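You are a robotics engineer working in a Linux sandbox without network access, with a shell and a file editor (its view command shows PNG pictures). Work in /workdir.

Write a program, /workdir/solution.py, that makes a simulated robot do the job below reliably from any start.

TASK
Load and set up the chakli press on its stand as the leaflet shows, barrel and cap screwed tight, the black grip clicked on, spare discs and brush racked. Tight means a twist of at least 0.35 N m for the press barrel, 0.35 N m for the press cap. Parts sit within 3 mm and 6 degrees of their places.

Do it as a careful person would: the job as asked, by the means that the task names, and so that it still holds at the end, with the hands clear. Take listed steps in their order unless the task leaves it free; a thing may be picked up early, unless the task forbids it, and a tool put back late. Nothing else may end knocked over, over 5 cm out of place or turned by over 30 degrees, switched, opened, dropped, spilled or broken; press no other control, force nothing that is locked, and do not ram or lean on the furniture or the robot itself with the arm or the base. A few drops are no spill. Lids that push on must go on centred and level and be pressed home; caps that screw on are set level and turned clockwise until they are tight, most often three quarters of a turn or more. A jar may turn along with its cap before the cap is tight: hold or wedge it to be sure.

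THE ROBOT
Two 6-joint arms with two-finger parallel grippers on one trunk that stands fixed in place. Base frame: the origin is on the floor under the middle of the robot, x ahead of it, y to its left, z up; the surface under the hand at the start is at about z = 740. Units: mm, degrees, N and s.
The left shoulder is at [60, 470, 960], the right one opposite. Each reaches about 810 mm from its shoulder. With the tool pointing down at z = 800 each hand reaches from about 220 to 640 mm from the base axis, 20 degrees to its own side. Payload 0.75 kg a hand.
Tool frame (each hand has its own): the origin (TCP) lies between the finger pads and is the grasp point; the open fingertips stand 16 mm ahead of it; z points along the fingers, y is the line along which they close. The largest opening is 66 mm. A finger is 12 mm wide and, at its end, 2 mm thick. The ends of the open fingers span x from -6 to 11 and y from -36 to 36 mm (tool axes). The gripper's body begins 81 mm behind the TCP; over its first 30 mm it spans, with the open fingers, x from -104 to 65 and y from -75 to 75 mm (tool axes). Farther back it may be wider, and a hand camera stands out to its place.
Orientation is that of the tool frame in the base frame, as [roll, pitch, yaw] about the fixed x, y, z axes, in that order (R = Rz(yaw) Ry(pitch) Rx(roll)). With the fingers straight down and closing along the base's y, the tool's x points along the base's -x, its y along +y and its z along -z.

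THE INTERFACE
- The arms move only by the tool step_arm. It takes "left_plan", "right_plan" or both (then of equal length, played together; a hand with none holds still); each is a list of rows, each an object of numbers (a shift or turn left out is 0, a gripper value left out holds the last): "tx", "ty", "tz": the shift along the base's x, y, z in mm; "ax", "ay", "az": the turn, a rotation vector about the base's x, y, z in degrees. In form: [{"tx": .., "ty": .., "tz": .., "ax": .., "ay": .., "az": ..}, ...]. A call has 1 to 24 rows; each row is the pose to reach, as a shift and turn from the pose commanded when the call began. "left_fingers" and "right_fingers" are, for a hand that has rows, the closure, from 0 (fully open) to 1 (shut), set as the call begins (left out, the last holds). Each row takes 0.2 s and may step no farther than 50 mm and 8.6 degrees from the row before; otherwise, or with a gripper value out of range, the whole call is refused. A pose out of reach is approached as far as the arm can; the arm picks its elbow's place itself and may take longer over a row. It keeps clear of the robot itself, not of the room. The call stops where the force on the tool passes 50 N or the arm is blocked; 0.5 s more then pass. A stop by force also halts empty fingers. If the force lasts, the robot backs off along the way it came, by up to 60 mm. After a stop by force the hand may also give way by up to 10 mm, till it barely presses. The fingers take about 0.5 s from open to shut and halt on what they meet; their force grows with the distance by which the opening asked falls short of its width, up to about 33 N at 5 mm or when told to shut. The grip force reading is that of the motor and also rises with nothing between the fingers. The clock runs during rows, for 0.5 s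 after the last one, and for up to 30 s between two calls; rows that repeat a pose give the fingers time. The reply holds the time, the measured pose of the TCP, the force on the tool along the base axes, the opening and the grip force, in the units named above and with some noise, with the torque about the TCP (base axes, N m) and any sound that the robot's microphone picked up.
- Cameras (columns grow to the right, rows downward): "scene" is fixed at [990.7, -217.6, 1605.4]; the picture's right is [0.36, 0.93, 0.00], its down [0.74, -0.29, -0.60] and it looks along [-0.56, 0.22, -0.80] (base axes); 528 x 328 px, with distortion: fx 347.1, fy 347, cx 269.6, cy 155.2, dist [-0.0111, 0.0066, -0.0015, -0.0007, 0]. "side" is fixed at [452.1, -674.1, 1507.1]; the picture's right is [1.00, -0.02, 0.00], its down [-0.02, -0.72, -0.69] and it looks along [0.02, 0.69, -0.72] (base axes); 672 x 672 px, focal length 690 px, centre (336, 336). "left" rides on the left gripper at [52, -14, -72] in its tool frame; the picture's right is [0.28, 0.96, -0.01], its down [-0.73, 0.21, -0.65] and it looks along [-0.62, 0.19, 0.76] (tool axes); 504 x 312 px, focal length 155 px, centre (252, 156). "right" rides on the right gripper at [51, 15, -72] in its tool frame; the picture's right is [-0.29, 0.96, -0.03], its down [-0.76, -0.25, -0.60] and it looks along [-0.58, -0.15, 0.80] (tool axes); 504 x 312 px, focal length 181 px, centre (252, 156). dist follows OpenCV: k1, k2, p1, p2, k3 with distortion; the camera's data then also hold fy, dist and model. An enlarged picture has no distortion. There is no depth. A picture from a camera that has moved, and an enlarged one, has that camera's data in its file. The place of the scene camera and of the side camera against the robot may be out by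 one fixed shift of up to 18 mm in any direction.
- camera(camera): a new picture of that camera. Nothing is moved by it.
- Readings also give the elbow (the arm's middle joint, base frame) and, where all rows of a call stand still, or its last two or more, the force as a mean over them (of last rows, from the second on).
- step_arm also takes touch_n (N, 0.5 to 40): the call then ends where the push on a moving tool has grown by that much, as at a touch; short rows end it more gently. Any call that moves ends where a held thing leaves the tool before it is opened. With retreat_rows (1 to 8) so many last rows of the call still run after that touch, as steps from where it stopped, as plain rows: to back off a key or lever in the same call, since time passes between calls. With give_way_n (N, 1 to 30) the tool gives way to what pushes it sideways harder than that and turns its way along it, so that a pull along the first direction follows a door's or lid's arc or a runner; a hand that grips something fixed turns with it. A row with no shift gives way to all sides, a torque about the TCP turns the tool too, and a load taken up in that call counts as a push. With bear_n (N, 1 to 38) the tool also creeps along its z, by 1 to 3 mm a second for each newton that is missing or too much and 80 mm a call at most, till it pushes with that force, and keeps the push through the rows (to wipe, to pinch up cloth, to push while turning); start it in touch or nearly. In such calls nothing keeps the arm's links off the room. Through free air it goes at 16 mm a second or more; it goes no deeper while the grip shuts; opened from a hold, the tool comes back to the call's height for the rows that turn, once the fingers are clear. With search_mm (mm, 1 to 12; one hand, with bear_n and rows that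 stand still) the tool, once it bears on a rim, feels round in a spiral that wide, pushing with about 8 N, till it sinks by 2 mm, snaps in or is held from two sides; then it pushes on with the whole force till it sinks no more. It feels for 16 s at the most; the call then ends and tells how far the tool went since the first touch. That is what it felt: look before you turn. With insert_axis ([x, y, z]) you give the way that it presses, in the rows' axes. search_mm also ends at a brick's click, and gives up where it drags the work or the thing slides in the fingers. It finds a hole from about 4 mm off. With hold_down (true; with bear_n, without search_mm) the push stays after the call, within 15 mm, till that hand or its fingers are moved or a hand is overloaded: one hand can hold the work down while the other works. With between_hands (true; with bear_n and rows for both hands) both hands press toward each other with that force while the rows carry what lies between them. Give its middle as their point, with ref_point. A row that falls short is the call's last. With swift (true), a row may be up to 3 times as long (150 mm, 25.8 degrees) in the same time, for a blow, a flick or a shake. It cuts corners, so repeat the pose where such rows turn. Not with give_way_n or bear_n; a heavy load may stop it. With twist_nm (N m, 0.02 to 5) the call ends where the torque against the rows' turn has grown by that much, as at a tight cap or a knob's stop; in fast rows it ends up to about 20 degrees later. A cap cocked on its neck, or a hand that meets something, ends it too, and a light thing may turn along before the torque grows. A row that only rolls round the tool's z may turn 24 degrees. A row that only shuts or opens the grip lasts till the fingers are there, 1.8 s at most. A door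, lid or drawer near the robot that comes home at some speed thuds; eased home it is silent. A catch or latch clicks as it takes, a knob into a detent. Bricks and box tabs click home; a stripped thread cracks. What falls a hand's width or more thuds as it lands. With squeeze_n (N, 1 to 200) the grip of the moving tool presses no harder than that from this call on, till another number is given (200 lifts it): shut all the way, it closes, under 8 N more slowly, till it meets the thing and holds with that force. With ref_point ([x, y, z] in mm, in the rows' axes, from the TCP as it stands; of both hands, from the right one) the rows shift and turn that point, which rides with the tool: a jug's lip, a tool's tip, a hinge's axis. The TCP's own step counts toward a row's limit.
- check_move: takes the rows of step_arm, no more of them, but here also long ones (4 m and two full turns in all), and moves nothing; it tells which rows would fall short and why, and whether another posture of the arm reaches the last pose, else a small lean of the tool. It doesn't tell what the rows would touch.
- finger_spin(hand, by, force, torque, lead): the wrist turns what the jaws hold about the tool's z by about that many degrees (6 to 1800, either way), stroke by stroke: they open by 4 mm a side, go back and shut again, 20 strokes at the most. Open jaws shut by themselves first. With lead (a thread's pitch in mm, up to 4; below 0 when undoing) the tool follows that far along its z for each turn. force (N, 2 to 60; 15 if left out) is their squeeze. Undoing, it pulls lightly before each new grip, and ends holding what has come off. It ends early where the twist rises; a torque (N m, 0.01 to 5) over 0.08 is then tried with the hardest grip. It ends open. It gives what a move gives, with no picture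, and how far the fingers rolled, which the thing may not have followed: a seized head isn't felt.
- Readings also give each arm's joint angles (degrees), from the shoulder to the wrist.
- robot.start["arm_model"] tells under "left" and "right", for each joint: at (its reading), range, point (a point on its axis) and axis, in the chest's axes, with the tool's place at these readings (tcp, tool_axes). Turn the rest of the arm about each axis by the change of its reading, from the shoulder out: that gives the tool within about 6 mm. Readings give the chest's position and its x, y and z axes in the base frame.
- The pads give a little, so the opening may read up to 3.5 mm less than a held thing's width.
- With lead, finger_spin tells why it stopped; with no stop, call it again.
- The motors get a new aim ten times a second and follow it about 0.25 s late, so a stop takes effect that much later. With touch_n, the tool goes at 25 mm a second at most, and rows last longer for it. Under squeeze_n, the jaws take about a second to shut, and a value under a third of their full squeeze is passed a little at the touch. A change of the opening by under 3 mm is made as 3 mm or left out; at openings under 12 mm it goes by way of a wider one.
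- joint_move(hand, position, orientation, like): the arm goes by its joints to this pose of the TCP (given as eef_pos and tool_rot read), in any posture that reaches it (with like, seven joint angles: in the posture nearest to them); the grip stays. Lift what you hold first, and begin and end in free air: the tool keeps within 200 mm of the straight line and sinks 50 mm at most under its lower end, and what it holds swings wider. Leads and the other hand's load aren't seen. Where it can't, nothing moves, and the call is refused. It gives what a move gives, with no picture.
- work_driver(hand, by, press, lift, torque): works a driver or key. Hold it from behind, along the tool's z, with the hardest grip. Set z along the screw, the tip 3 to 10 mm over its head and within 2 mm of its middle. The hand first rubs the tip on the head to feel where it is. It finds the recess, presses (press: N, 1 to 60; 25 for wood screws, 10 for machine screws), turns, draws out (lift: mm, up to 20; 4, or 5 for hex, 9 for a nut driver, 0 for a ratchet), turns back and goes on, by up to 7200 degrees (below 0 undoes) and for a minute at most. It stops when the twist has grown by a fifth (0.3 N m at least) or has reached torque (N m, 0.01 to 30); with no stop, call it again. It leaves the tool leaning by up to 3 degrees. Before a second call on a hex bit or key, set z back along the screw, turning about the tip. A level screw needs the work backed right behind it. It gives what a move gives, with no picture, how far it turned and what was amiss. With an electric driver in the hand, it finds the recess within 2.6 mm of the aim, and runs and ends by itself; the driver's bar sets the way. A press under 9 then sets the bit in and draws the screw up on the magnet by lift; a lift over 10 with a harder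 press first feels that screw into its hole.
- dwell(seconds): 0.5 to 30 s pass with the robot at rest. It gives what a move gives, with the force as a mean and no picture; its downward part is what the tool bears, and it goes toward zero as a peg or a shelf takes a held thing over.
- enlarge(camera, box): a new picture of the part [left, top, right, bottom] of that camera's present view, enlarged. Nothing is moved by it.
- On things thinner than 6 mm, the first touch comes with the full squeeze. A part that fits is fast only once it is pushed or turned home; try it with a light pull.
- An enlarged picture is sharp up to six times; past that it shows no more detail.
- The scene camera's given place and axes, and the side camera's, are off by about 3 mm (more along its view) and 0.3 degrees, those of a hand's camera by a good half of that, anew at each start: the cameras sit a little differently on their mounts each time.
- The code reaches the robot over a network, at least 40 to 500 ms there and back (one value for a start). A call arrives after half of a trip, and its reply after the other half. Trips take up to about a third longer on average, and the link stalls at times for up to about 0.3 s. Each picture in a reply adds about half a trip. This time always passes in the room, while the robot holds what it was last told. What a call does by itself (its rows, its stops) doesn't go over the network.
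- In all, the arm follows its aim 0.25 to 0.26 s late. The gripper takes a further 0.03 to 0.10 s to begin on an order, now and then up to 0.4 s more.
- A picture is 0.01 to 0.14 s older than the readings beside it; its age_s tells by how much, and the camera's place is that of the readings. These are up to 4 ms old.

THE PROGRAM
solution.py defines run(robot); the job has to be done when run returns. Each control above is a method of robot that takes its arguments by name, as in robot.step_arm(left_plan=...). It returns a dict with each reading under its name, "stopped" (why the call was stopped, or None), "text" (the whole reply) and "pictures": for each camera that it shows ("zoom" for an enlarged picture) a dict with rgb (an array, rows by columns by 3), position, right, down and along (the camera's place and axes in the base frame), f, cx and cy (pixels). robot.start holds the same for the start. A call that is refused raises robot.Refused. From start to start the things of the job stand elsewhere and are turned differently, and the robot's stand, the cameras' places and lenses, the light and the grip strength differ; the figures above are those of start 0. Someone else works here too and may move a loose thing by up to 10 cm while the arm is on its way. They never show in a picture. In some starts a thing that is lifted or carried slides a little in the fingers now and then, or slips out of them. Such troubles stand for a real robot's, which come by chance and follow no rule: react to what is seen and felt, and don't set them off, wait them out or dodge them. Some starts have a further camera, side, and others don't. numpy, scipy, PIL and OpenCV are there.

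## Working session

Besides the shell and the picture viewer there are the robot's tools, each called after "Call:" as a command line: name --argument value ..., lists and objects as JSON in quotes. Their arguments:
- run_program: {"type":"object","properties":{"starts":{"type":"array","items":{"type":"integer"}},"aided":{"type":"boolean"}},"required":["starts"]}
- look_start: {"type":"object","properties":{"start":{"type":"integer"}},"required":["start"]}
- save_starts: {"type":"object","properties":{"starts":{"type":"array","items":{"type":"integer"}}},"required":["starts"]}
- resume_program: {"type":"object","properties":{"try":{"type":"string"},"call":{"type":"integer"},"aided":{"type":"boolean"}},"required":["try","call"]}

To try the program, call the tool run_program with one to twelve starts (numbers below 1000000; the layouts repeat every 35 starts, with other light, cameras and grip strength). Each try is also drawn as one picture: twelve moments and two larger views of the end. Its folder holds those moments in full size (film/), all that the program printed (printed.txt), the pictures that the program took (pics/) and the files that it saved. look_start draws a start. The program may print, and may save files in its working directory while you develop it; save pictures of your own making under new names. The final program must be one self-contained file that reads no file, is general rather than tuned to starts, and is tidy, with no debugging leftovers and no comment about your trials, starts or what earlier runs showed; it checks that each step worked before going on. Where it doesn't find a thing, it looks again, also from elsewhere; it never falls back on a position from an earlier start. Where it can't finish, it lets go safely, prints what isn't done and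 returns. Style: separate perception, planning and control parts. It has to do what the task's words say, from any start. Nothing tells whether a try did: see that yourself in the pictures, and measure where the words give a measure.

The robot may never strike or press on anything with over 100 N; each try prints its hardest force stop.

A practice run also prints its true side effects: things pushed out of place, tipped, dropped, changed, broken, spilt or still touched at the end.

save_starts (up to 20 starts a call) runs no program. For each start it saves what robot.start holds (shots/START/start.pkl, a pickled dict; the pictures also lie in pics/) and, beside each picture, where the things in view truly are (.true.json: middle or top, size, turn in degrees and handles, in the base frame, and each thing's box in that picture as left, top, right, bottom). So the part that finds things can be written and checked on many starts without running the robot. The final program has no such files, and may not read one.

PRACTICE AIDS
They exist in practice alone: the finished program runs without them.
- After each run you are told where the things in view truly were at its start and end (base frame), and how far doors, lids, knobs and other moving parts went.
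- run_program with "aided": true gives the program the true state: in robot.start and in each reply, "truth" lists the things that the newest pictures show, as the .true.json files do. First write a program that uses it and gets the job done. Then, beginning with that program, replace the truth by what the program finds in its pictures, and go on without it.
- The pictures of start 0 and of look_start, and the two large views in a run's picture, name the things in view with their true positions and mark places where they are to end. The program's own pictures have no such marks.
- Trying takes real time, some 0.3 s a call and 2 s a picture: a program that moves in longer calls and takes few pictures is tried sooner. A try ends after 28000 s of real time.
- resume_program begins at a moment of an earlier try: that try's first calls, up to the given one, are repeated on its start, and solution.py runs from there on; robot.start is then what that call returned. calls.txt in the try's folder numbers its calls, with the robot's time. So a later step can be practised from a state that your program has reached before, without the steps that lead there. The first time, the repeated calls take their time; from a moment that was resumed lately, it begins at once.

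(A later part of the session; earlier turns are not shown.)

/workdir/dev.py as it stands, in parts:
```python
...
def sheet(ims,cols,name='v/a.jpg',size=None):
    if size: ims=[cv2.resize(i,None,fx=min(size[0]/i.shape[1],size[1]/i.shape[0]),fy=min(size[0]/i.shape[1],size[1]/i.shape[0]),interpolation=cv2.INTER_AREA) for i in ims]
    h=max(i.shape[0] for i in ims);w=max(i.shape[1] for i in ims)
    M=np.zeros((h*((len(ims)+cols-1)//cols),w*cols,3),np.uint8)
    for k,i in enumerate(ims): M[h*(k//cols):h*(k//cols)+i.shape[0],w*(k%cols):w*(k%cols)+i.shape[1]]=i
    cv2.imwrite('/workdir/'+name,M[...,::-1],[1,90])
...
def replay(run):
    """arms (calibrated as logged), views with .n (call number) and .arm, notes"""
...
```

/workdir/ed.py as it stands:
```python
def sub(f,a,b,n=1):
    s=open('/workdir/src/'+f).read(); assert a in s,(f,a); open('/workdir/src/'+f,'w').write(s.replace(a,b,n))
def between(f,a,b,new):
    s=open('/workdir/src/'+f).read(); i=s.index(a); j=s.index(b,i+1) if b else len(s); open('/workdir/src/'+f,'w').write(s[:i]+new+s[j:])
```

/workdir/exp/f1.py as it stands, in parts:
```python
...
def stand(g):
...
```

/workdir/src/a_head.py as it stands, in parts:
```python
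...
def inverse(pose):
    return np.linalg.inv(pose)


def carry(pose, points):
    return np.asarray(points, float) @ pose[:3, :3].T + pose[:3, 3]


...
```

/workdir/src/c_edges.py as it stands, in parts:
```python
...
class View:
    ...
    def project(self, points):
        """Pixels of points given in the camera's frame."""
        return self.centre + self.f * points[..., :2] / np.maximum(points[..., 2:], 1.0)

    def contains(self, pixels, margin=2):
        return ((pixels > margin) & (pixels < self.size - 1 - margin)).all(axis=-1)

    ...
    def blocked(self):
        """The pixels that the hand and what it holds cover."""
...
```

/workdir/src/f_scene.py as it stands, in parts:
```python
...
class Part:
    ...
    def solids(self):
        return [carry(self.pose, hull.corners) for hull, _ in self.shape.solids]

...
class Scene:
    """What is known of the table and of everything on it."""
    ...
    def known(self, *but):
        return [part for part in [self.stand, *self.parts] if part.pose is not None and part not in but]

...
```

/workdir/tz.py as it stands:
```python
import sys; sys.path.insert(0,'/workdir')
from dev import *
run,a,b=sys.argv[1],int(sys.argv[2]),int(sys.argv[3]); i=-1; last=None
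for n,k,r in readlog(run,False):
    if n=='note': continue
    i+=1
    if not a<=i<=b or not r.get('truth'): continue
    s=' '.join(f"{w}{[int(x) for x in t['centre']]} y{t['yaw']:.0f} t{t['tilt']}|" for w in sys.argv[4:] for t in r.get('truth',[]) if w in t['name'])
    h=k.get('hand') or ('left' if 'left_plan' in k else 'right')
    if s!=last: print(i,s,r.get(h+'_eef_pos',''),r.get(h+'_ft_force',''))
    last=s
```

Call:
run_program --starts '[2,10,17,22,1,32,9,13,15,8,23,25]' --aided true

```text
start 2: the program ran to its end; ended at 1715 s after 892 calls; force stops 0; side effects: none; picture: runs/027_start2/film.png
truly, at the start (base frame, mm): press stand middle [503.0, 11.0, 772.0], turned -75.0 degrees; steel press disc middle [439.0, -303.0, 783.0], turned 97.0 degrees; steel press disc middle [469.0, -300.0, 783.0], turned 97.0 degrees; steel press disc middle [498.0, -296.0, 783.0], turned 97.0 degrees; steel press disc middle [527.0, -293.0, 783.0], turned 97.0 degrees; steel press disc middle [557.0, -289.0, 783.0], turned 97.0 degrees; steel press disc middle [586.0, -286.0, 783.0], turned 97.0 degrees; six sided press ring middle [534.0, 209.0, 771.0], turned 0.0 degrees; brass star disc middle [390.0, -221.0, 771.0], turned 82.0 degrees; dough roll middle [452.0, 305.0, 791.0], turned -38.0 degrees; press plunger middle [427.0, 474.0, 761.0], turned 55.0 degrees; steel wing grip middle [335.0, 267.0, 773.0], turned -95.0 degrees; blue disc brush middle [543.0, -181.0, 803.0], turned 61.0 degrees; press barrel middle [551.0, 358.0, 788.0], turned 67.0 degrees; press cap middle [420.0, 217.0, 776.0], turned 43.0 degrees; black palm grip middle [347.0, -54.0, 763.0], turned -108.0 degrees
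truly, at the end (base frame, mm): press stand middle [362.0, -18.0, 772.0], turned -76.0 degrees; steel press disc middle [391.0, 60.0, 783.0], turned -167.0 degrees; steel press disc middle [397.0, 33.0, 783.0], turned -166.0 degrees; steel press disc middle [403.0, 6.0, 783.0], turned -166.0 degrees; steel press disc middle [410.0, -21.0, 783.0], turned 14.0 degrees; steel press disc middle [415.0, -48.0, 783.0], turned -165.0 degrees; steel press disc middle [423.0, -74.0, 783.0], turned -167.0 degrees; six sided press ring middle [333.0, -25.0, 777.0], turned 42.0 degrees; brass star disc middle [334.0, -26.0, 775.0], turned 92.0 degrees; dough roll middle [333.0, -27.0, 805.0], turned -103.0 degrees; press plunger middle [334.0, -26.0, 877.0], turned 64.0 degrees; steel wing grip middle [333.0, -25.0, 848.0], turned -76.0 degrees; blue disc brush middle [331.0, -107.0, 817.0], turned 84.0 degrees; press barrel middle [333.0, -25.0, 820.0], turned -87.0 degrees; press cap middle [333.0, -25.0, 865.0], turned -173.0 degrees; black palm grip middle [334.0, -26.0, 920.0], turned -135.0 degrees

start 10: the program ran to its end; ended at 1324 s after 767 calls; force stops 0; side effects: none; picture: runs/027_start10/film.png
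truly, at the start (base frame, mm): press stand middle [455.0, 82.0, 765.0], turned -103.0 degrees; steel press disc middle [350.0, -258.0, 776.0], turned 94.0 degrees; steel press disc middle [378.0, -256.0, 776.0], turned 94.0 degrees; steel press disc middle [407.0, -254.0, 776.0], turned 94.0 degrees; steel press disc middle [436.0, -252.0, 776.0], turned 94.0 degrees; steel press disc middle [465.0, -250.0, 776.0], turned 94.0 degrees; steel press disc middle [494.0, -249.0, 776.0], turned 94.0 degrees; six sided press ring middle [496.0, 260.0, 764.0], turned -92.0 degrees; brass star disc middle [303.0, -171.0, 764.0], turned 78.0 degrees; dough roll middle [335.0, 225.0, 783.0], turned -31.0 degrees; press plunger middle [342.0, 552.0, 755.0], turned 129.0 degrees; steel wing grip middle [308.0, 340.0, 767.0], turned 92.0 degrees; blue disc brush middle [451.0, -151.0, 795.0], turned -165.0 degrees; press barrel middle [447.0, 403.0, 781.0], turned 15.0 degrees; press cap middle [381.0, 261.0, 769.0], turned 136.0 degrees; black palm grip middle [399.0, -163.0, 768.0], turned -1.0 degrees
truly, at the end (base frame, mm): press stand middle [316.0, 24.0, 765.0], turned -103.0 degrees; steel press disc middle [374.0, 79.0, 776.0], turned 168.0 degrees; steel press disc middle [367.0, 54.0, 776.0], turned 167.0 degrees; steel press disc middle [360.0, 27.0, 776.0], turned 166.0 degrees; steel press disc middle [355.0, 1.0, 776.0], turned 167.0 degrees; steel press disc middle [351.0, -25.0, 776.0], turned 167.0 degrees; steel press disc middle [343.0, -52.0, 776.0], turned 167.0 degrees; six sided press ring middle [288.0, 30.0, 770.0], turned -104.0 degrees; brass star disc middle [288.0, 29.0, 768.0], turned 46.0 degrees; dough roll middle [287.0, 30.0, 797.0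], turned -53.0 degrees; press plunger middle [288.0, 30.0, 867.0], turned 17.0 degrees; steel wing grip middle [287.0, 30.0, 840.0], turned 79.0 degrees; blue disc brush middle [249.0, -41.0, 809.0], turned -178.0 degrees; press barrel middle [288.0, 30.0, 812.0], turned 114.0 degrees; press cap middle [288.0, 30.0, 856.0], turned 178.0 degrees; black palm grip middle [288.0, 30.0, 909.0], turned 47.0 degrees

start 17: the program ran to its end; ended at 803 s after 423 calls; force stops 0; side effects: none; picture: runs/027_start17/film.png
truly, at the start (base frame, mm): press stand middle [448.0, -31.0, 766.0], turned 104.0 degrees; steel press disc middle [412.0, -315.0, 778.0], turned 87.0 degrees; steel press disc middle [442.0, -317.0, 778.0], turned 87.0 degrees; steel press disc middle [472.0, -318.0, 778.0], turned 87.0 degrees; steel press disc middle [502.0, -320.0, 778.0], turned 87.0 degrees; steel press disc middle [531.0, -321.0, 778.0], turned 87.0 degrees; steel press disc middle [561.0, -322.0, 778.0], turned 87.0 degrees; six sided press ring middle [534.0, 193.0, 765.0], turned 89.0 degrees; brass star disc middle [381.0, -225.0, 766.0], turned 116.0 degrees; dough roll middle [632.0, 345.0, 761.0], turned 94.0 degrees; press plunger middle [436.0, 320.0, 800.0], turned 110.0 degrees; steel wing grip middle [334.0, 224.0, 768.0], turned 85.0 degrees; blue disc brush middle [541.0, -243.0, 798.0], turned -96.0 degrees; press barrel middle [504.0, 329.0, 781.0], turned 119.0 degrees; press cap middle [450.0, 151.0, 770.0], turned 45.0 degrees; black palm grip middle [453.0, -210.0, 769.0], turned 25.0 degrees
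truly, at the end (base frame, mm): press stand middle [346.0, -38.0, 766.0], turned 99.0 degrees; steel press disc middle [312.0, -115.0, 778.0], turned 9.0 degrees; steel press disc middle [308.0, -86.0, 778.0], turned -171.0 degrees; steel press disc middle [304.0, -59.0, 778.0], turned -171.0 degrees; steel press disc middle [298.0, -32.0, 778.0], turned -170.0 degrees; steel press disc middle [295.0, -4.0, 778.0], turned -172.0 degrees; steel press disc middle [289.0, 23.0, 778.0], turned -172.0 degrees; six sided press ring middle [376.0, -34.0, 771.0], turned 39.0 degrees; brass star disc middle [376.0, -35.0, 770.0], turned 129.0 degrees; dough roll middle [632.0, 345.0, 761.0], turned 94.0 degrees; press plunger middle [436.0, 320.0, 800.0], turned 110.0 degrees; steel wing grip middle [334.0, 224.0, 768.0], turned 85.0 degrees; blue disc brush middle [540.0, -244.0, 798.0], turned -96.0 degrees; press barrel middle [311.0, 392.0, 770.0], turned -117.0 degrees; press cap middle [450.0, 151.0, 770.0], turned 45.0 degrees; black palm grip middle [452.0, -210.0, 769.0], turned 25.0 degrees
Stopped, because the stand was not found. Not done: barrel, dough, plunger, wing grip, cap, black grip, brush.

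start 22: the program ran to its end; ended at 1241 s after 637 calls; force stops 0; side effects: none; picture: runs/027_start22/film.png
truly, at the start (base frame, mm): press stand middle [412.0, -26.0, 756.0], turned -44.0 degrees; steel press disc middle [417.0, -340.0, 767.0], turned 95.0 degrees; steel press disc middle [465.0, -350.0, 767.0], turned 94.0 degrees; steel press disc middle [493.0, -348.0, 767.0], turned 94.0 degrees; steel press disc middle [522.0, -346.0, 767.0], turned 94.0 degrees; steel press disc middle [550.0, -344.0, 767.0], turned 94.0 degrees; steel press disc middle [597.0, -333.0, 767.0], turned 96.0 degrees; six sided press ring middle [537.0, 141.0, 754.0], turned -149.0 degrees; brass star disc middle [395.0, -265.0, 755.0], turned 118.0 degrees; dough roll middle [478.0, 412.0, 751.0], turned 176.0 degrees; press plunger middle [434.0, 249.0, 787.0], turned -81.0 degrees; steel wing grip middle [355.0, 235.0, 756.0], turned 87.0 degrees; blue disc brush middle [570.0, -243.0, 786.0], turned -149.0 degrees; press barrel middle [590.0, 370.0, 766.0], turned 41.0 degrees; press cap middle [462.0, 171.0, 759.0], turned 76.0 degrees; black palm grip middle [465.0, -271.0, 758.0], turned -55.0 degrees
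truly, at the end (base frame, mm): press stand middle [412.0, -27.0, 756.0], turned -44.0 degrees; steel press disc middle [394.0, 52.0, 767.0], turned 47.0 degrees; steel press disc middle [414.0, 33.0, 767.0], turned 46.0 degrees; steel press disc middle [432.0, 13.0, 767.0], turned 46.0 degrees; steel press disc middle [451.0, -5.0, 767.0], turned 46.0 degrees; steel press disc middle [472.0, -22.0, 767.0], turned 46.0 degrees; steel press disc middle [490.0, -40.0, 767.0], turned 46.0 degrees; six sided press ring middle [591.0, 243.0, 754.0], turned 68.0 degrees; brass star disc middle [591.0, 243.0, 753.0], turned 48.0 degrees; dough roll middle [594.0, 244.0, 781.0], turned -77.0 degrees; press plunger middle [434.0, 249.0, 787.0], turned -81.0 degrees; steel wing grip middle [355.0, 235.0, 756.0], turned 87.0 degrees; blue disc brush middle [569.0, -243.0, 786.0], turned -149.0 degrees; press barrel middle [591.0, 243.0, 795.0], turned 11.0 degrees; press cap middle [462.0, 171.0, 759.0], turned 76.0 degrees; black palm grip middle [464.0, -271.0, 758.0], turned -55.0 degrees
Stopped, because not found: dough. Not done: dough, plunger, wing grip, cap, black grip, brush.

start 1: the program ran to its end; ended at 1785 s after 978 calls; force stops 0; side effects: none; picture: runs/027_start1/film.png
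truly, at the start (base frame, mm): press stand middle [453.0, -44.0, 768.0], turned 162.0 degrees; steel press disc middle [354.0, -343.0, 780.0], turned 87.0 degrees; steel press disc middle [385.0, -344.0, 780.0], turned 87.0 degrees; steel press disc middle [416.0, -346.0, 780.0], turned 87.0 degrees; steel press disc middle [448.0, -348.0, 780.0], turned 87.0 degrees; steel press disc middle [479.0, -350.0, 780.0], turned 87.0 degrees; steel press disc middle [510.0, -352.0, 780.0], turned 87.0 degrees; six sided press ring middle [510.0, 106.0, 762.0], turned 100.0 degrees; brass star disc middle [324.0, -244.0, 768.0], turned 89.0 degrees; dough roll middle [460.0, 347.0, 787.0], turned 76.0 degrees; press plunger middle [492.0, 221.0, 803.0], turned -145.0 degrees; steel wing grip middle [355.0, 243.0, 768.0], turned -77.0 degrees; blue disc brush middle [500.0, -255.0, 801.0], turned -51.0 degrees; press barrel middle [568.0, 298.0, 785.0], turned 152.0 degrees; press cap middle [453.0, 152.0, 772.0], turned 167.0 degrees; black palm grip middle [398.0, -222.0, 771.0], turned -18.0 degrees
truly, at the end (base frame, mm): press stand middle [366.0, -67.0, 768.0], turned 166.0 degrees; steel press disc middle [425.0, -131.0, 780.0], turned 76.0 degrees; steel press disc middle [397.0, -122.0, 780.0], turned 76.0 degrees; steel press disc middle [369.0, -116.0, 780.0], turned 76.0 degrees; steel press disc middle [340.0, -110.0, 780.0], turned 76.0 degrees; steel press disc middle [312.0, -101.0, 780.0], turned 76.0 degrees; steel press disc middle [284.0, -95.0, 780.0], turned 76.0 degrees; six sided press ring middle [373.0, -37.0, 774.0], turned 46.0 degrees; brass star disc middle [373.0, -37.0, 772.0], turned 101.0 degrees; dough roll middle [373.0, -37.0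, 803.0], turned -111.0 degrees; press plunger middle [373.0, -38.0, 879.0], turned 159.0 degrees; steel wing grip middle [373.0, -36.0, 849.0], turned 168.0 degrees; blue disc brush middle [298.0, 6.0, 816.0], turned -114.0 degrees; press barrel middle [373.0, -37.0, 819.0], turned 120.0 degrees; press cap middle [373.0, -37.0, 866.0], turned -126.0 degrees; black palm grip middle [373.0, -38.0, 924.0], turned -45.0 degrees

start 32: the program ran to its end; ended at 390 s after 195 calls; force stops 0; side effects: none; picture: runs/027_start32/film.png
truly, at the start (base frame, mm): press stand middle [455.0, 1.0, 760.0], turned -97.0 degrees; steel press disc middle [319.0, -315.0, 772.0], turned 79.0 degrees; steel press disc middle [373.0, -326.0, 772.0], turned 87.0 degrees; steel press disc middle [405.0, -327.0, 772.0], turned 87.0 degrees; steel press disc middle [437.0, -329.0, 772.0], turned 87.0 degrees; steel press disc middle [468.0, -330.0, 772.0], turned 87.0 degrees; steel press disc middle [500.0, -332.0, 772.0], turned 87.0 degrees; six sided press ring middle [539.0, 158.0, 757.0], turned -15.0 degrees; brass star disc middle [301.0, -221.0, 759.0], turned -90.0 degrees; dough roll middle [418.0, 318.0, 778.0], turned 36.0 degrees; press plunger middle [432.0, 382.0, 794.0], turned 146.0 degrees; steel wing grip middle [335.0, 271.0, 755.0], turned 56.0 degrees; blue disc brush middle [478.0, -214.0, 794.0], turned 144.0 degrees; press barrel middle [517.0, 341.0, 776.0], turned 7.0 degrees; press cap middle [414.0, 199.0, 762.0], turned 98.0 degrees; black palm grip middle [412.0, -214.0, 763.0], turned -67.0 degrees
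truly, at the end (base frame, mm): press stand middle [382.0, -19.0, 760.0], turned -97.0 degrees; steel press disc middle [287.0, -377.0, 750.0], turned -82.0 degrees; steel press disc middle [373.0, -326.0, 772.0], turned 87.0 degrees; steel press disc middle [405.0, -327.0, 772.0], turned 87.0 degrees; steel press disc middle [437.0, -329.0, 772.0], turned 87.0 degrees; steel press disc middle [468.0, -330.0, 772.0], turned 87.0 degrees; steel press disc middle [500.0, -332.0, 772.0], turned 87.0 degrees; six sided press ring middle [539.0, 158.0, 757.0], turned -15.0 degrees; brass star disc middle [301.0, -221.0, 759.0], turned -90.0 degrees; dough roll middle [418.0, 318.0, 778.0], turned 36.0 degrees; press plunger middle [432.0, 382.0, 794.0], turned 146.0 degrees; steel wing grip middle [335.0, 271.0, 755.0], turned 56.0 degrees; blue disc brush middle [478.0, -214.0, 794.0], turned 144.0 degrees; press barrel middle [517.0, 341.0, 776.0], turned 7.0 degrees; press cap middle [414.0, 199.0, 762.0], turned 98.0 degrees; black palm grip middle [412.0, -214.0, 763.0], turned -67.0 degrees
Stopped, because the spare disc cannot be reached. Not done: spare disc, spare disc, spare disc, spare disc, spare disc, spare disc, ring, star disc, barrel, dough, plunger, wing grip, cap, black grip, brush.

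start 9: the program ran to its end; ended at 1613 s after 908 calls; force stops 0; side effects: none; picture: runs/027_start9/film.png
truly, at the start (base frame, mm): press stand middle [503.0, 5.0, 760.0], turned -88.0 degrees; steel press disc middle [436.0, -322.0, 771.0], turned 83.0 degrees; steel press disc middle [492.0, -323.0, 771.0], turned 102.0 degrees; steel press disc middle [522.0, -316.0, 771.0], turned 102.0 degrees; steel press disc middle [552.0, -310.0, 771.0], turned 102.0 degrees; steel press disc middle [582.0, -303.0, 771.0], turned 102.0 degrees; steel press disc middle [612.0, -297.0, 771.0], turned 102.0 degrees; six sided press ring middle [544.0, 168.0, 757.0], turned 167.0 degrees; brass star disc middle [403.0, -248.0, 759.0], turned -74.0 degrees; dough roll middle [433.0, 315.0, 777.0], turned -120.0 degrees; press plunger middle [599.0, 276.0, 793.0], turned 39.0 degrees; steel wing grip middle [339.0, 230.0, 758.0], turned -102.0 degrees; blue disc brush middle [584.0, -225.0, 792.0], turned -136.0 degrees; press barrel middle [594.0, 359.0, 770.0], turned -23.0 degrees; press cap middle [471.0, 178.0, 762.0], turned 63.0 degrees; black palm grip middle [487.0, -214.0, 762.0], turned -66.0 degrees
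truly, at the end (base frame, mm): press stand middle [380.0, -32.0, 760.0], turned -90.0 degrees; steel press disc middle [427.0, 39.0, 772.0], turned 180.0 degrees; steel press disc middle [426.0, 10.0, 772.0], turned 180.0 degrees; steel press disc middle [427.0, -18.0, 772.0], turned 180.0 degrees; steel press disc middle [426.0, -46.0, 772.0], turned 180.0 degrees; steel press disc middle [427.0, -75.0, 772.0], turned 180.0 degrees; steel press disc middle [426.0, -103.0, 772.0], turned 180.0 degrees; six sided press ring middle [350.0, -32.0, 765.0], turned -150.0 degrees; brass star disc middle [349.0, -31.0, 763.0], turned -94.0 degrees; dough roll middle [351.0, -32.0, 794.0], turned 160.0 degrees; press plunger middle [350.0, -31.0, 868.0], turned 0.0 degrees; steel wing grip middle [350.0, -32.0, 838.0], turned -88.0 degrees; blue disc brush middle [326.0, -113.0, 806.0], turned -137.0 degrees; press barrel middle [350.0, -32.0, 809.0], turned 130.0 degrees; press cap middle [350.0, -32.0, 856.0], turned 101.0 degrees; black palm grip middle [350.0, -31.0, 912.0], turned -55.0 degrees

start 13: the program ran to its end; ended at 558 s after 277 calls; force stops 0; side effects: none; picture: runs/027_start13/film.png
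truly, at the start (base frame, mm): press stand middle [421.0, -86.0, 755.0], turned -7.0 degrees; steel press disc middle [320.0, -444.0, 766.0], turned 86.0 degrees; steel press disc middle [368.0, -440.0, 766.0], turned 92.0 degrees; steel press disc middle [397.0, -439.0, 766.0], turned 92.0 degrees; steel press disc middle [426.0, -439.0, 766.0], turned 92.0 degrees; steel press disc middle [455.0, -438.0, 766.0], turned 92.0 degrees; steel press disc middle [484.0, -437.0, 766.0], turned 92.0 degrees; six sided press ring middle [516.0, 109.0, 754.0], turned -130.0 degrees; brass star disc middle [297.0, -347.0, 754.0], turned 119.0 degrees; dough roll middle [326.0, 71.0, 773.0], turned -159.0 degrees; press plunger middle [349.0, 310.0, 788.0], turned -141.0 degrees; steel wing grip middle [317.0, 200.0, 756.0], turned 92.0 degrees; blue disc brush middle [446.0, -344.0, 785.0], turned -29.0 degrees; press barrel middle [512.0, 190.0, 771.0], turned -26.0 degrees; press cap middle [418.0, 111.0, 759.0], turned 21.0 degrees; black palm grip middle [374.0, -340.0, 757.0], turned -88.0 degrees
truly, at the end (base frame, mm): press stand middle [323.0, -26.0, 755.0], turned -8.0 degrees; steel press disc middle [415.0, 168.0, 767.0], turned 90.0 degrees; steel press disc middle [368.0, -440.0, 766.0], turned 92.0 degrees; steel press disc middle [397.0, -439.0, 766.0], turned 92.0 degrees; steel press disc middle [426.0, -439.0, 766.0], turned 92.0 degrees; steel press disc middle [455.0, -438.0, 766.0], turned 92.0 degrees; steel press disc middle [484.0, -437.0, 766.0], turned 92.0 degrees; six sided press ring middle [516.0, 109.0, 754.0], turned -130.0 degrees; brass star disc middle [297.0, -347.0, 754.0], turned 119.0 degrees; dough roll middle [326.0, 71.0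, 773.0], turned -159.0 degrees; press plunger middle [349.0, 310.0, 788.0], turned -141.0 degrees; steel wing grip middle [317.0, 199.0, 756.0], turned 92.0 degrees; blue disc brush middle [446.0, -344.0, 785.0], turned -29.0 degrees; press barrel middle [511.0, 187.0, 771.0], turned -89.0 degrees; press cap middle [418.0, 111.0, 759.0], turned 21.0 degrees; black palm grip middle [374.0, -340.0, 757.0], turned -88.0 degrees
Stopped, because the spare disc cannot be set down as it is held. Not done: spare disc, spare disc, spare disc, spare disc, spare disc, spare disc, ring, star disc, barrel, dough, plunger, wing grip, cap, black grip, brush.

start 15: the program ran to its end; ended at 539 s after 287 calls; force stops 0; side effects: none; picture: runs/027_start15/film.png
truly, at the start (base frame, mm): press stand middle [555.0, -115.0, 756.0], turned -1.0 degrees; steel press disc middle [427.0, -414.0, 767.0], turned 97.0 degrees; steel press disc middle [476.0, -394.0, 768.0], turned 98.0 degrees; steel press disc middle [506.0, -390.0, 768.0], turned 98.0 degrees; steel press disc middle [537.0, -386.0, 768.0], turned 98.0 degrees; steel press disc middle [568.0, -381.0, 768.0], turned 98.0 degrees; steel press disc middle [618.0, -360.0, 767.0], turned 103.0 degrees; six sided press ring middle [583.0, 154.0, 754.0], turned -3.0 degrees; brass star disc middle [394.0, -311.0, 755.0], turned 107.0 degrees; dough roll middle [382.0, 312.0, 774.0], turned 62.0 degrees; press plunger middle [650.0, 292.0, 777.0], turned 3.0 degrees; steel wing grip middle [379.0, 199.0, 756.0], turned 114.0 degrees; blue disc brush middle [570.0, -284.0, 788.0], turned -69.0 degrees; press barrel middle [574.0, 311.0, 772.0], turned 94.0 degrees; press cap middle [568.0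, 18.0, 746.0], turned -82.0 degrees; black palm grip middle [471.0, -303.0, 758.0], turned 108.0 degrees
truly, at the end (base frame, mm): press stand middle [428.0, -80.0, 756.0], turned -7.0 degrees; steel press disc middle [362.0, -25.0, 768.0], turned 83.0 degrees; steel press disc middle [390.0, -29.0, 768.0], turned 83.0 degrees; steel press disc middle [420.0, -31.0, 768.0], turned 83.0 degrees; steel press disc middle [448.0, -33.0, 768.0], turned 83.0 degrees; steel press disc middle [477.0, -37.0, 768.0], turned 83.0 degrees; steel press disc middle [507.0, -41.0, 767.0], turned 83.0 degrees; six sided press ring middle [583.0, 154.0, 754.0], turned -3.0 degrees; brass star disc middle [393.0, -311.0, 755.0], turned 107.0 degrees; dough roll middle [382.0, 312.0, 774.0], turned 62.0 degrees; press plunger middle [650.0, 292.0, 777.0], turned 3.0 degrees; steel wing grip middle [379.0, 199.0, 756.0], turned 114.0 degrees; blue disc brush middle [569.0, -284.0, 788.0], turned -69.0 degrees; press barrel middle [574.0, 311.0, 772.0], turned 94.0 degrees; press cap middle [568.0, 18.0, 746.0], turned -82.0 degrees; black palm grip middle [471.0, -303.0, 758.0], turned 108.0 degrees
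Stopped, because the ring cannot be reached. Not done: ring, star disc, barrel, dough, plunger, wing grip, cap, black grip, brush.

start 8: the program ran to its end; ended at 1640 s after 874 calls; force stops 0; side effects: none; picture: runs/027_start8/film.png
truly, at the start (base frame, mm): press stand middle [430.0, -9.0, 760.0], turned 97.0 degrees; steel press disc middle [486.0, -306.0, 772.0], turned 97.0 degrees; steel press disc middle [517.0, -302.0, 772.0], turned 97.0 degrees; steel press disc middle [548.0, -299.0, 772.0], turned 97.0 degrees; steel press disc middle [579.0, -295.0, 772.0], turned 97.0 degrees; steel press disc middle [610.0, -291.0, 772.0], turned 97.0 degrees; steel press disc middle [640.0, -288.0, 772.0], turned 97.0 degrees; six sided press ring middle [545.0, 168.0, 757.0], turned 145.0 degrees; brass star disc middle [437.0, -213.0, 759.0], turned 95.0 degrees; dough roll middle [358.0, 338.0, 778.0], turned -106.0 degrees; press plunger middle [427.0, 146.0, 793.0], turned -111.0 degrees; steel wing grip middle [377.0, 237.0, 758.0], turned 85.0 degrees; blue disc brush middle [588.0, -190.0, 793.0], turned 14.0 degrees; press barrel middle [511.0, 281.0, 775.0], turned -171.0 degrees; press cap middle [467.0, 197.0, 762.0], turned -59.0 degrees; black palm grip middle [493.0, -195.0, 763.0], turned -41.0 degrees
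truly, at the end (base frame, mm): press stand middle [403.0, -31.0, 760.0], turned 92.0 degrees; steel press disc middle [357.0, -105.0, 772.0], turned -178.0 degrees; steel press disc middle [356.0, -77.0, 772.0], turned -177.0 degrees; steel press disc middle [357.0, -47.0, 772.0], turned -178.0 degrees; steel press disc middle [354.0, -18.0, 772.0], turned -178.0 degrees; steel press disc middle [354.0, 11.0, 772.0], turned -178.0 degrees; steel press disc middle [354.0, 40.0, 772.0], turned -177.0 degrees; six sided press ring middle [434.0, -30.0, 765.0], turned 90.0 degrees; brass star disc middle [434.0, -31.0, 764.0], turned 138.0 degrees; dough roll middle [435.0, -30.0, 795.0], turned 66.0 degrees; press plunger middle [434.0, -29.0, 871.0], turned -170.0 degrees; steel wing grip middle [377.0, 237.0, 758.0], turned 85.0 degrees; blue disc brush middle [588.0, -190.0, 793.0], turned 14.0 degrees; press barrel middle [434.0, -30.0, 810.0], turned 46.0 degrees; press cap middle [467.0, 197.0, 762.0], turned -59.0 degrees; black palm grip middle [493.0, -195.0, 763.0], turned -41.0 degrees
Stopped, because not found: plunger. Not done: plunger, wing grip, cap, black grip, brush.

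start 23: the program ran to its end; ended at 348 s after 193 calls; force stops 1, the hardest at 50 N; side effects: none; picture: runs/027_start23/film.png
truly, at the start (base frame, mm): press stand middle [525.0, -94.0, 769.0], turned -174.0 degrees; steel press disc middle [432.0, -389.0, 781.0], turned 79.0 degrees; steel press disc middle [462.0, -395.0, 781.0], turned 79.0 degrees; steel press disc middle [492.0, -400.0, 781.0], turned 79.0 degrees; steel press disc middle [522.0, -406.0, 781.0], turned 79.0 degrees; steel press disc middle [552.0, -412.0, 781.0], turned 79.0 degrees; steel press disc middle [582.0, -417.0, 781.0], turned 79.0 degrees; six sided press ring middle [566.0, 129.0, 767.0], turned 71.0 degrees; brass star disc middle [405.0, -290.0, 769.0], turned -103.0 degrees; dough roll middle [466.0, 309.0, 787.0], turned -79.0 degrees; press plunger middle [549.0, 328.0, 803.0], turned 44.0 degrees; steel wing grip middle [361.0, 231.0, 768.0], turned 67.0 degrees; blue disc brush middle [576.0, -337.0, 802.0], turned 104.0 degrees; press barrel middle [631.0, 282.0, 782.0], turned 51.0 degrees; press cap middle [510.0, 37.0, 760.0], turned 94.0 degrees; black palm grip middle [495.0, -316.0, 772.0], turned -18.0 degrees
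truly, at the end (base frame, mm): press stand middle [482.0, -81.0, 769.0], turned -172.0 degrees; steel press disc middle [432.0, -389.0, 781.0], turned 79.0 degrees; steel press disc middle [462.0, -395.0, 781.0], turned 79.0 degrees; steel press disc middle [492.0, -400.0, 781.0], turned 79.0 degrees; steel press disc middle [522.0, -406.0, 781.0], turned 79.0 degrees; steel press disc middle [552.0, -412.0, 781.0], turned 79.0 degrees; steel press disc middle [582.0, -417.0, 781.0], turned 79.0 degrees; six sided press ring middle [566.0, 129.0, 767.0], turned 71.0 degrees; brass star disc middle [405.0, -290.0, 769.0], turned -103.0 degrees; dough roll middle [466.0, 309.0, 787.0], turned -79.0 degrees; press plunger middle [549.0, 328.0, 803.0], turned 44.0 degrees; steel wing grip middle [361.0, 231.0, 768.0], turned 67.0 degrees; blue disc brush middle [576.0, -337.0, 802.0], turned 104.0 degrees; press barrel middle [631.0, 282.0, 782.0], turned 51.0 degrees; press cap middle [510.0, 37.0, 760.0], turned 94.0 degrees; black palm grip middle [495.0, -316.0, 772.0], turned -18.0 degrees
Stopped, because the spare disc cannot be reached. Not done: spare disc, spare disc, spare disc, spare disc, spare disc, spare disc, ring, star disc, barrel, dough, plunger, wing grip, cap, black grip, brush.

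start 25: the program ran to its end; ended at 971 s after 550 calls; force stops 0; side effects: none; picture: runs/027_start25/film.png
truly, at the start (base frame, mm): press stand middle [559.0, -128.0, 756.0], turned -92.0 degrees; steel press disc middle [436.0, -409.0, 767.0], turned 81.0 degrees; steel press disc middle [466.0, -414.0, 767.0], turned 81.0 degrees; steel press disc middle [496.0, -419.0, 767.0], turned 81.0 degrees; steel press disc middle [526.0, -424.0, 767.0], turned 81.0 degrees; steel press disc middle [556.0, -429.0, 767.0], turned 81.0 degrees; steel press disc middle [586.0, -434.0, 767.0], turned 81.0 degrees; six sided press ring middle [608.0, 156.0, 754.0], turned 104.0 degrees; brass star disc middle [414.0, -305.0, 755.0], turned 67.0 degrees; dough roll middle [499.0, 172.0, 774.0], turned 97.0 degrees; press plunger middle [431.0, 280.0, 789.0], turned -68.0 degrees; steel wing grip middle [412.0, 163.0, 756.0], turned 111.0 degrees; blue disc brush middle [582.0, -362.0, 788.0], turned -90.0 degrees; press barrel middle [598.0, 280.0, 772.0], turned 14.0 degrees; press cap middle [524.0, 113.0, 759.0], turned -68.0 degrees; black palm grip middle [392.0, -148.0, 746.0], turned 146.0 degrees
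truly, at the end (base frame, mm): press stand middle [389.0, -91.0, 756.0], turned -93.0 degrees; steel press disc middle [440.0, -23.0, 767.0], turned 177.0 degrees; steel press disc middle [439.0, -51.0, 767.0], turned 177.0 degrees; steel press disc middle [435.0, -80.0, 767.0], turned 177.0 degrees; steel press disc middle [435.0, -109.0, 767.0], turned 177.0 degrees; steel press disc middle [432.0, -137.0, 767.0], turned 177.0 degrees; steel press disc middle [432.0, -166.0, 767.0], turned -3.0 degrees; six sided press ring middle [358.0, -90.0, 761.0], turned 87.0 degrees; brass star disc middle [358.0, -91.0, 759.0], turned 77.0 degrees; dough roll middle [499.0, 172.0, 774.0], turned 97.0 degrees; press plunger middle [431.0, 280.0, 789.0], turned -68.0 degrees; steel wing grip middle [412.0, 163.0, 756.0], turned 111.0 degrees; blue disc brush middle [580.0, -362.0, 788.0], turned -90.0 degrees; press barrel middle [406.0, 355.0, 759.0], turned 146.0 degrees; press cap middle [524.0, 113.0, 759.0], turned -68.0 degrees; black palm grip middle [472.0, -296.0, 758.0], turned 125.0 degrees
Stopped, because the stand was not found. Not done: barrel, dough, plunger, wing grip, cap, black grip, brush.
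```

```bash
cd /workdir; awk 'NR%4==1' /tmp/mon.txt | tr '\n' ';'
echo; for s in 2 10 1 9 8; do echo "== $s"; ./lg 027_start$s | grep -E "MISHAP|stroke|SOUND|shift|REFUSED" | cut -c1-110 | awk '/stroke/{printf "%s:%s,%s,%s ",$1,$3,$4,$5; next}{print}'; done
```

```text
01:22:00 385 0.05;01:30:00 1693 0.71;01:38:01 1144 0.12;01:46:01 900 0.07;01:54:01 370 0.01;02:02:01 285 0.00;02:10:01 283 0.00;02:18:01 285 0.01;02:26:01 289 0.00;02:34:01 287 0.00;
== 2
136 stand shift [-140. -30. -0.] ['black grip'] 93.63 0.69
153 stand shift [-140. -30. -0.] [] 93.63 0.69
169 stand shift [-130. -30. -0.] [] 80.34 0.71
185 stand shift [0. 0. 0.] [] 0.73 0.73
293 MISHAP the spare disc did not go in
464:barrel,287.56,28 481:barrel,287.56,28 498:barrel,287.01,28 542:barrel,23.29,-0.19 614:barrel,4.72,-0.83 726:cap,286.94,5 743:cap,286.98,5 760:cap,287.09,5 782:cap,17.05,-0.97 850 SOUND heard: snap
== 10
117 stand shift [-140. -60. -0.] [] 25.68 0.88
132 stand shift [0. 0. 0.] [] 0.95 0.95
392:barrel,291.5,28 409:barrel,281.43,28 454:barrel,78.38,-0.38 512:barrel,7.2,0.0 618:cap,290.64,5 635:cap,290.82,5 657:cap,65.09,-0.27 726 SOUND heard: snap
== 1
111 stand shift [-90. -20. -0.] [] 49.51 1.16
127 stand shift [-80. -20. -0.] [] 41.05 1.17
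142 stand shift [-80. -10. -0.] [] 32.88 0.85
158 stand shift [-70. -10. -0.] [] 27.06 0.96
173 stand shift [0. 0. 0.] [] 1.07 1.07
281 MISHAP the spare disc did not go in
319 MISHAP the spare disc did not go in
360 MISHAP the spare disc did not go in
526 MISHAP the fingers did not close on the barrel
541:barrel,282.96,28 558:barrel,282.99,28 605:barrel,117.72,-0.06 693:barrel,8.82,-0.01 830:cap,282.8,5 847:cap,282.87,5 871:cap,105.1,-0.88 938 SOUND heard: snap
== 9
117 stand shift [-130. -40. -0.] [] 86.91 0.81
132 stand shift [-110. -40. -0.] [] 71.45 1.1
146 stand shift [-100. -40. -0.] [] 56.06 0.86
163 stand shift [0. 0. 0.] [] 1.27 1.27
412:barrel,285.61,28 429:barrel,285.2,28 473:barrel,90.37,-0.16 535:barrel,6.06,-0.79 627 MISHAP the wing grip did not go in
675 MISHAP the wing grip did not go in
761:cap,285.23,5 778:cap,285.06,5 801:cap,89.58,-0.86 866 SOUND heard: snap
== 8
117 stand shift [-50. -20. -0.] [] 60.13 14.4
134 stand shift [-40. -30. -0.] [] 52.36 11.17
149 stand shift [-40. -20. -0.] [] 45.86 11.64
163 stand shift [-30. -20. -0.] [] 38.78 11.98
177 stand shift [-30. 0. -0.] [] 33.82 17.12
192 stand shift [-20. -10. -0.] [] 28.28 13.39
545:barrel,284.83,28 563:barrel,284.26,28 609:barrel,189.0,-0.48 638 MISHAP the fingers did not get round the part
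704:barrel,9.52,-0.05 731 MISHAP the fingers did not get round the part
```

```bash
cd /workdir && pkill -f "sleep 120"; pkill -f mon.txt; ./lg 027_start1 111 173 | grep -v -E "settle|see stand|resync" | cut -c1-110; ./lg 027_start23 100 | grep -v -E "found|settle|see |resync" | cut -c1-150; python tz.py 027_start1 119 124 stand
```

```text
111 see brush 0.54 462 [-0.0 0.1 -0.0] [1.2 -1.2 0.0]
111 stand shift [-90. -20. -0.] [] 49.51 1.16
111 drag [-90. -20. -0.] 0.6
120 closed stand gap 57.6 of 58.13 [-0.3 0.7 -1.0 -0.1 -0.0 0.1]
121 dragged [4. -0.08 4.7 0.5 -0.6 -0.6] 61.6
127 stand now [83.32 15.8 0.5 0. 0. 0.6]
127 stand shift [-80. -20. -0.] [] 41.05 1.17
127 drag [-80. -20. -0.] 0.52
135 closed stand gap 57.6 of 58.13 [-0.9 -0.2 -0.8 0.1 -0.3 0.2]
136 dragged [4.7 0.05 4.1 0.3 -0.3 -0.2] 60.8
142 stand now [72.88 15.4 0.0 0. 0. 0.7]
142 stand shift [-80. -10. -0.] [] 32.88 0.85
142 drag [-80. -10. -0.] 0.47
150 closed stand gap 57.2 of 58.13 [-1.2 0.5 0.0 0.1 0.0 -0.0]
151 dragged [6.19 -0.6 4.7 0.4 -0.5 -0.3] 60.8
152 dragged [0.53 0.2 4.8 0.5 -0.6 -0.2] 60.8
158 stand now [74.09 6.6 0.2 0. 0. 0.7]
158 stand shift [-70. -10. -0.] [] 27.06 0.96
158 drag [-70. -10. -0.] 0.38
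165 closed stand gap 58.0 of 58.13 [0.5 -0.8 -0.3 0.0 0.1 -0.0]
166 dragged [10.72 -6.1 0.8 0. -0.4 -0.5] 58.3
167 dragged [-0.34 -0.9 1.1 -0.2 -0.2 -0.1] 58.3
173 stand now [2.23 -0.3 -0.4 0. 0. 1.8]
173 stand shift [0. 0. 0.] [] 1.07 1.07
173 STEP spare disc 0.72 right [13. 0. 1.2] [-1. 0. 0.] False [-30. 18. 122. 12. 46. 48.]
175 stand shift [-120. 0. -0.] [] 74.31 3.96
175 drag [-120. 0. -0.] 1.02
183 closed stand gap 56.0 of 56.73 [0.3 0.9 0.6 -0.1 0.2 -0.3]
184 dragged [29.93 -17.1 13.6 1.0 -1.6 -3.8] 58.6
185 dragged [28.48 -18.9 12.0 1.0 -1.8 -5.5] 57.9
186 STOPPED step_arm stopped in row 12 (right hand): the force on the tool passed its limit at 50 N (the readings are from after the stop); the comman
186 MISHAP the right arm was stopped: stopped in row 12 (right hand): the force on the tool passed its limit at 50 N (the readings are from after the 
191 stand shift [0. 0. 0.] [] 6.79 6.79
191 STEP spare disc inf left [13. 0. 1.2] [-1. 0. 0.] False [53. 90. 11. 81. 127. 166.]
193 END mem 261
119 stand[453, -44, 768] y162 t0| [461.3, -11.7, 785.1] [0.3, 0.6, 2.4]
121 stand[446, -49, 768] y163 t0| [376.1, -32.0, 789.8] [5.5, 7.6, -1.5]
```

```bash
cd /workdir && cat > mp.py <<'E'
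# mp.py RUN... : top-down mosaic of survey with charted boards/edge/parts
import sys; sys.path.insert(0,'/workdir')
from dev import *
ims=[]
for rn in sys.argv[1:]:
    A,V,N=replay(rn); n0,stand,scale,_=N['cal'][0]; n1=N['survey'][0][0]
    _,boards,edge,poses=N['scene'][0]
    z=stand[2,3]-26*scale+12; k=.62
    xs,ys=np.meshgrid(np.arange(780,180,-1/k),np.arange(620,-620,-1/k),indexing='ij'); P=np.stack([xs,ys,0*xs+z],-1)
    out=np.zeros(xs.shape+(3,),np.uint8); best=np.full(xs.shape,1e9)
    for v in V:
        if n0<v.n<=n1:
            u=v.project(carry(inverse(v.pose),P)).astype(np.float32); d=np.linalg.norm((u-v.size/2)/v.size,axis=-1)+9*~v.contains(u)+9*cv2.remap(v.blocked().astype(np.uint8),u,None,0)
            m=(d<best)&(d<5); out[m]=cv2.remap(v.rgb,u,None,1)[m]; best[m]=d[m]
    px=lambda p:(np.c_[620-p[:,1],780-p[:,0]]*k).astype(np.int32)
    for b in boards: cv2.polylines(out,[px(b)],True,(255,0,0))
    cv2.polylines(out,[px(carry(edge,[Y*600,-Y*600]))],False,(0,0,255))
    sc=Scene(stand,scale)
    for p,q in zip(sc.parts,poses): p.pose=q
    for p in sc.known():
        for s in p.solids(): cv2.polylines(out,[cv2.convexHull(px(s))],True,(0,255,0))
    cv2.putText(out,rn,(3,14),0,.45,(0,255,255),1); ims.append(out)
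sheet(ims,2)
E
python mp.py 027_start23 027_start15 027_start8 027_start22; ./lg 027_start23 0 175 | grep -v -E "resync" | cut -c1-100 | tail -12
```

```text
111 see cap 0.75 1207 [-1.3 -0.8 -0.4] [0.7 -0.2 -0.0]
117 see spare disc 0.36 346 [-3.3 -1.4 2.0] [-0.8 -0.0 -0.7]
121 see dough 0.72 670 [-0.3 0.1 0.1] [-0.1 -0.1 0.]
125 see plunger 0.64 940 [0.0 0.1 -0.2] [-0.1 0.3 0.]
125 found spare disc [524.63 -407.1 784.4] [0.9 -0.2 0.0] 0.4 1.76
125 found spare disc [555.04 -411.8 784.0] [-0.9 0.1 -0.] 0.4 1.14
131 see spare disc 0.52 420 [-0.2 -2.0 -1.3] [-0.3 -1.6 -1.4]
135 see spare disc 0.53 416 [-0.2 -1.4 -1.0] [0.1 0.7 -0.9]
169 found brush [579.45 -337.3 806.4] [0. 0. 1.] 0.7 8.65
175 see brush 0.55 500 [-1.3 -1.4 -1.3] [0.6 0.1 -0.0]
175 stand shift [-120. 0. -0.] [] 74.31 3.96
175 drag [-120. 0. -0.] 1.02
```

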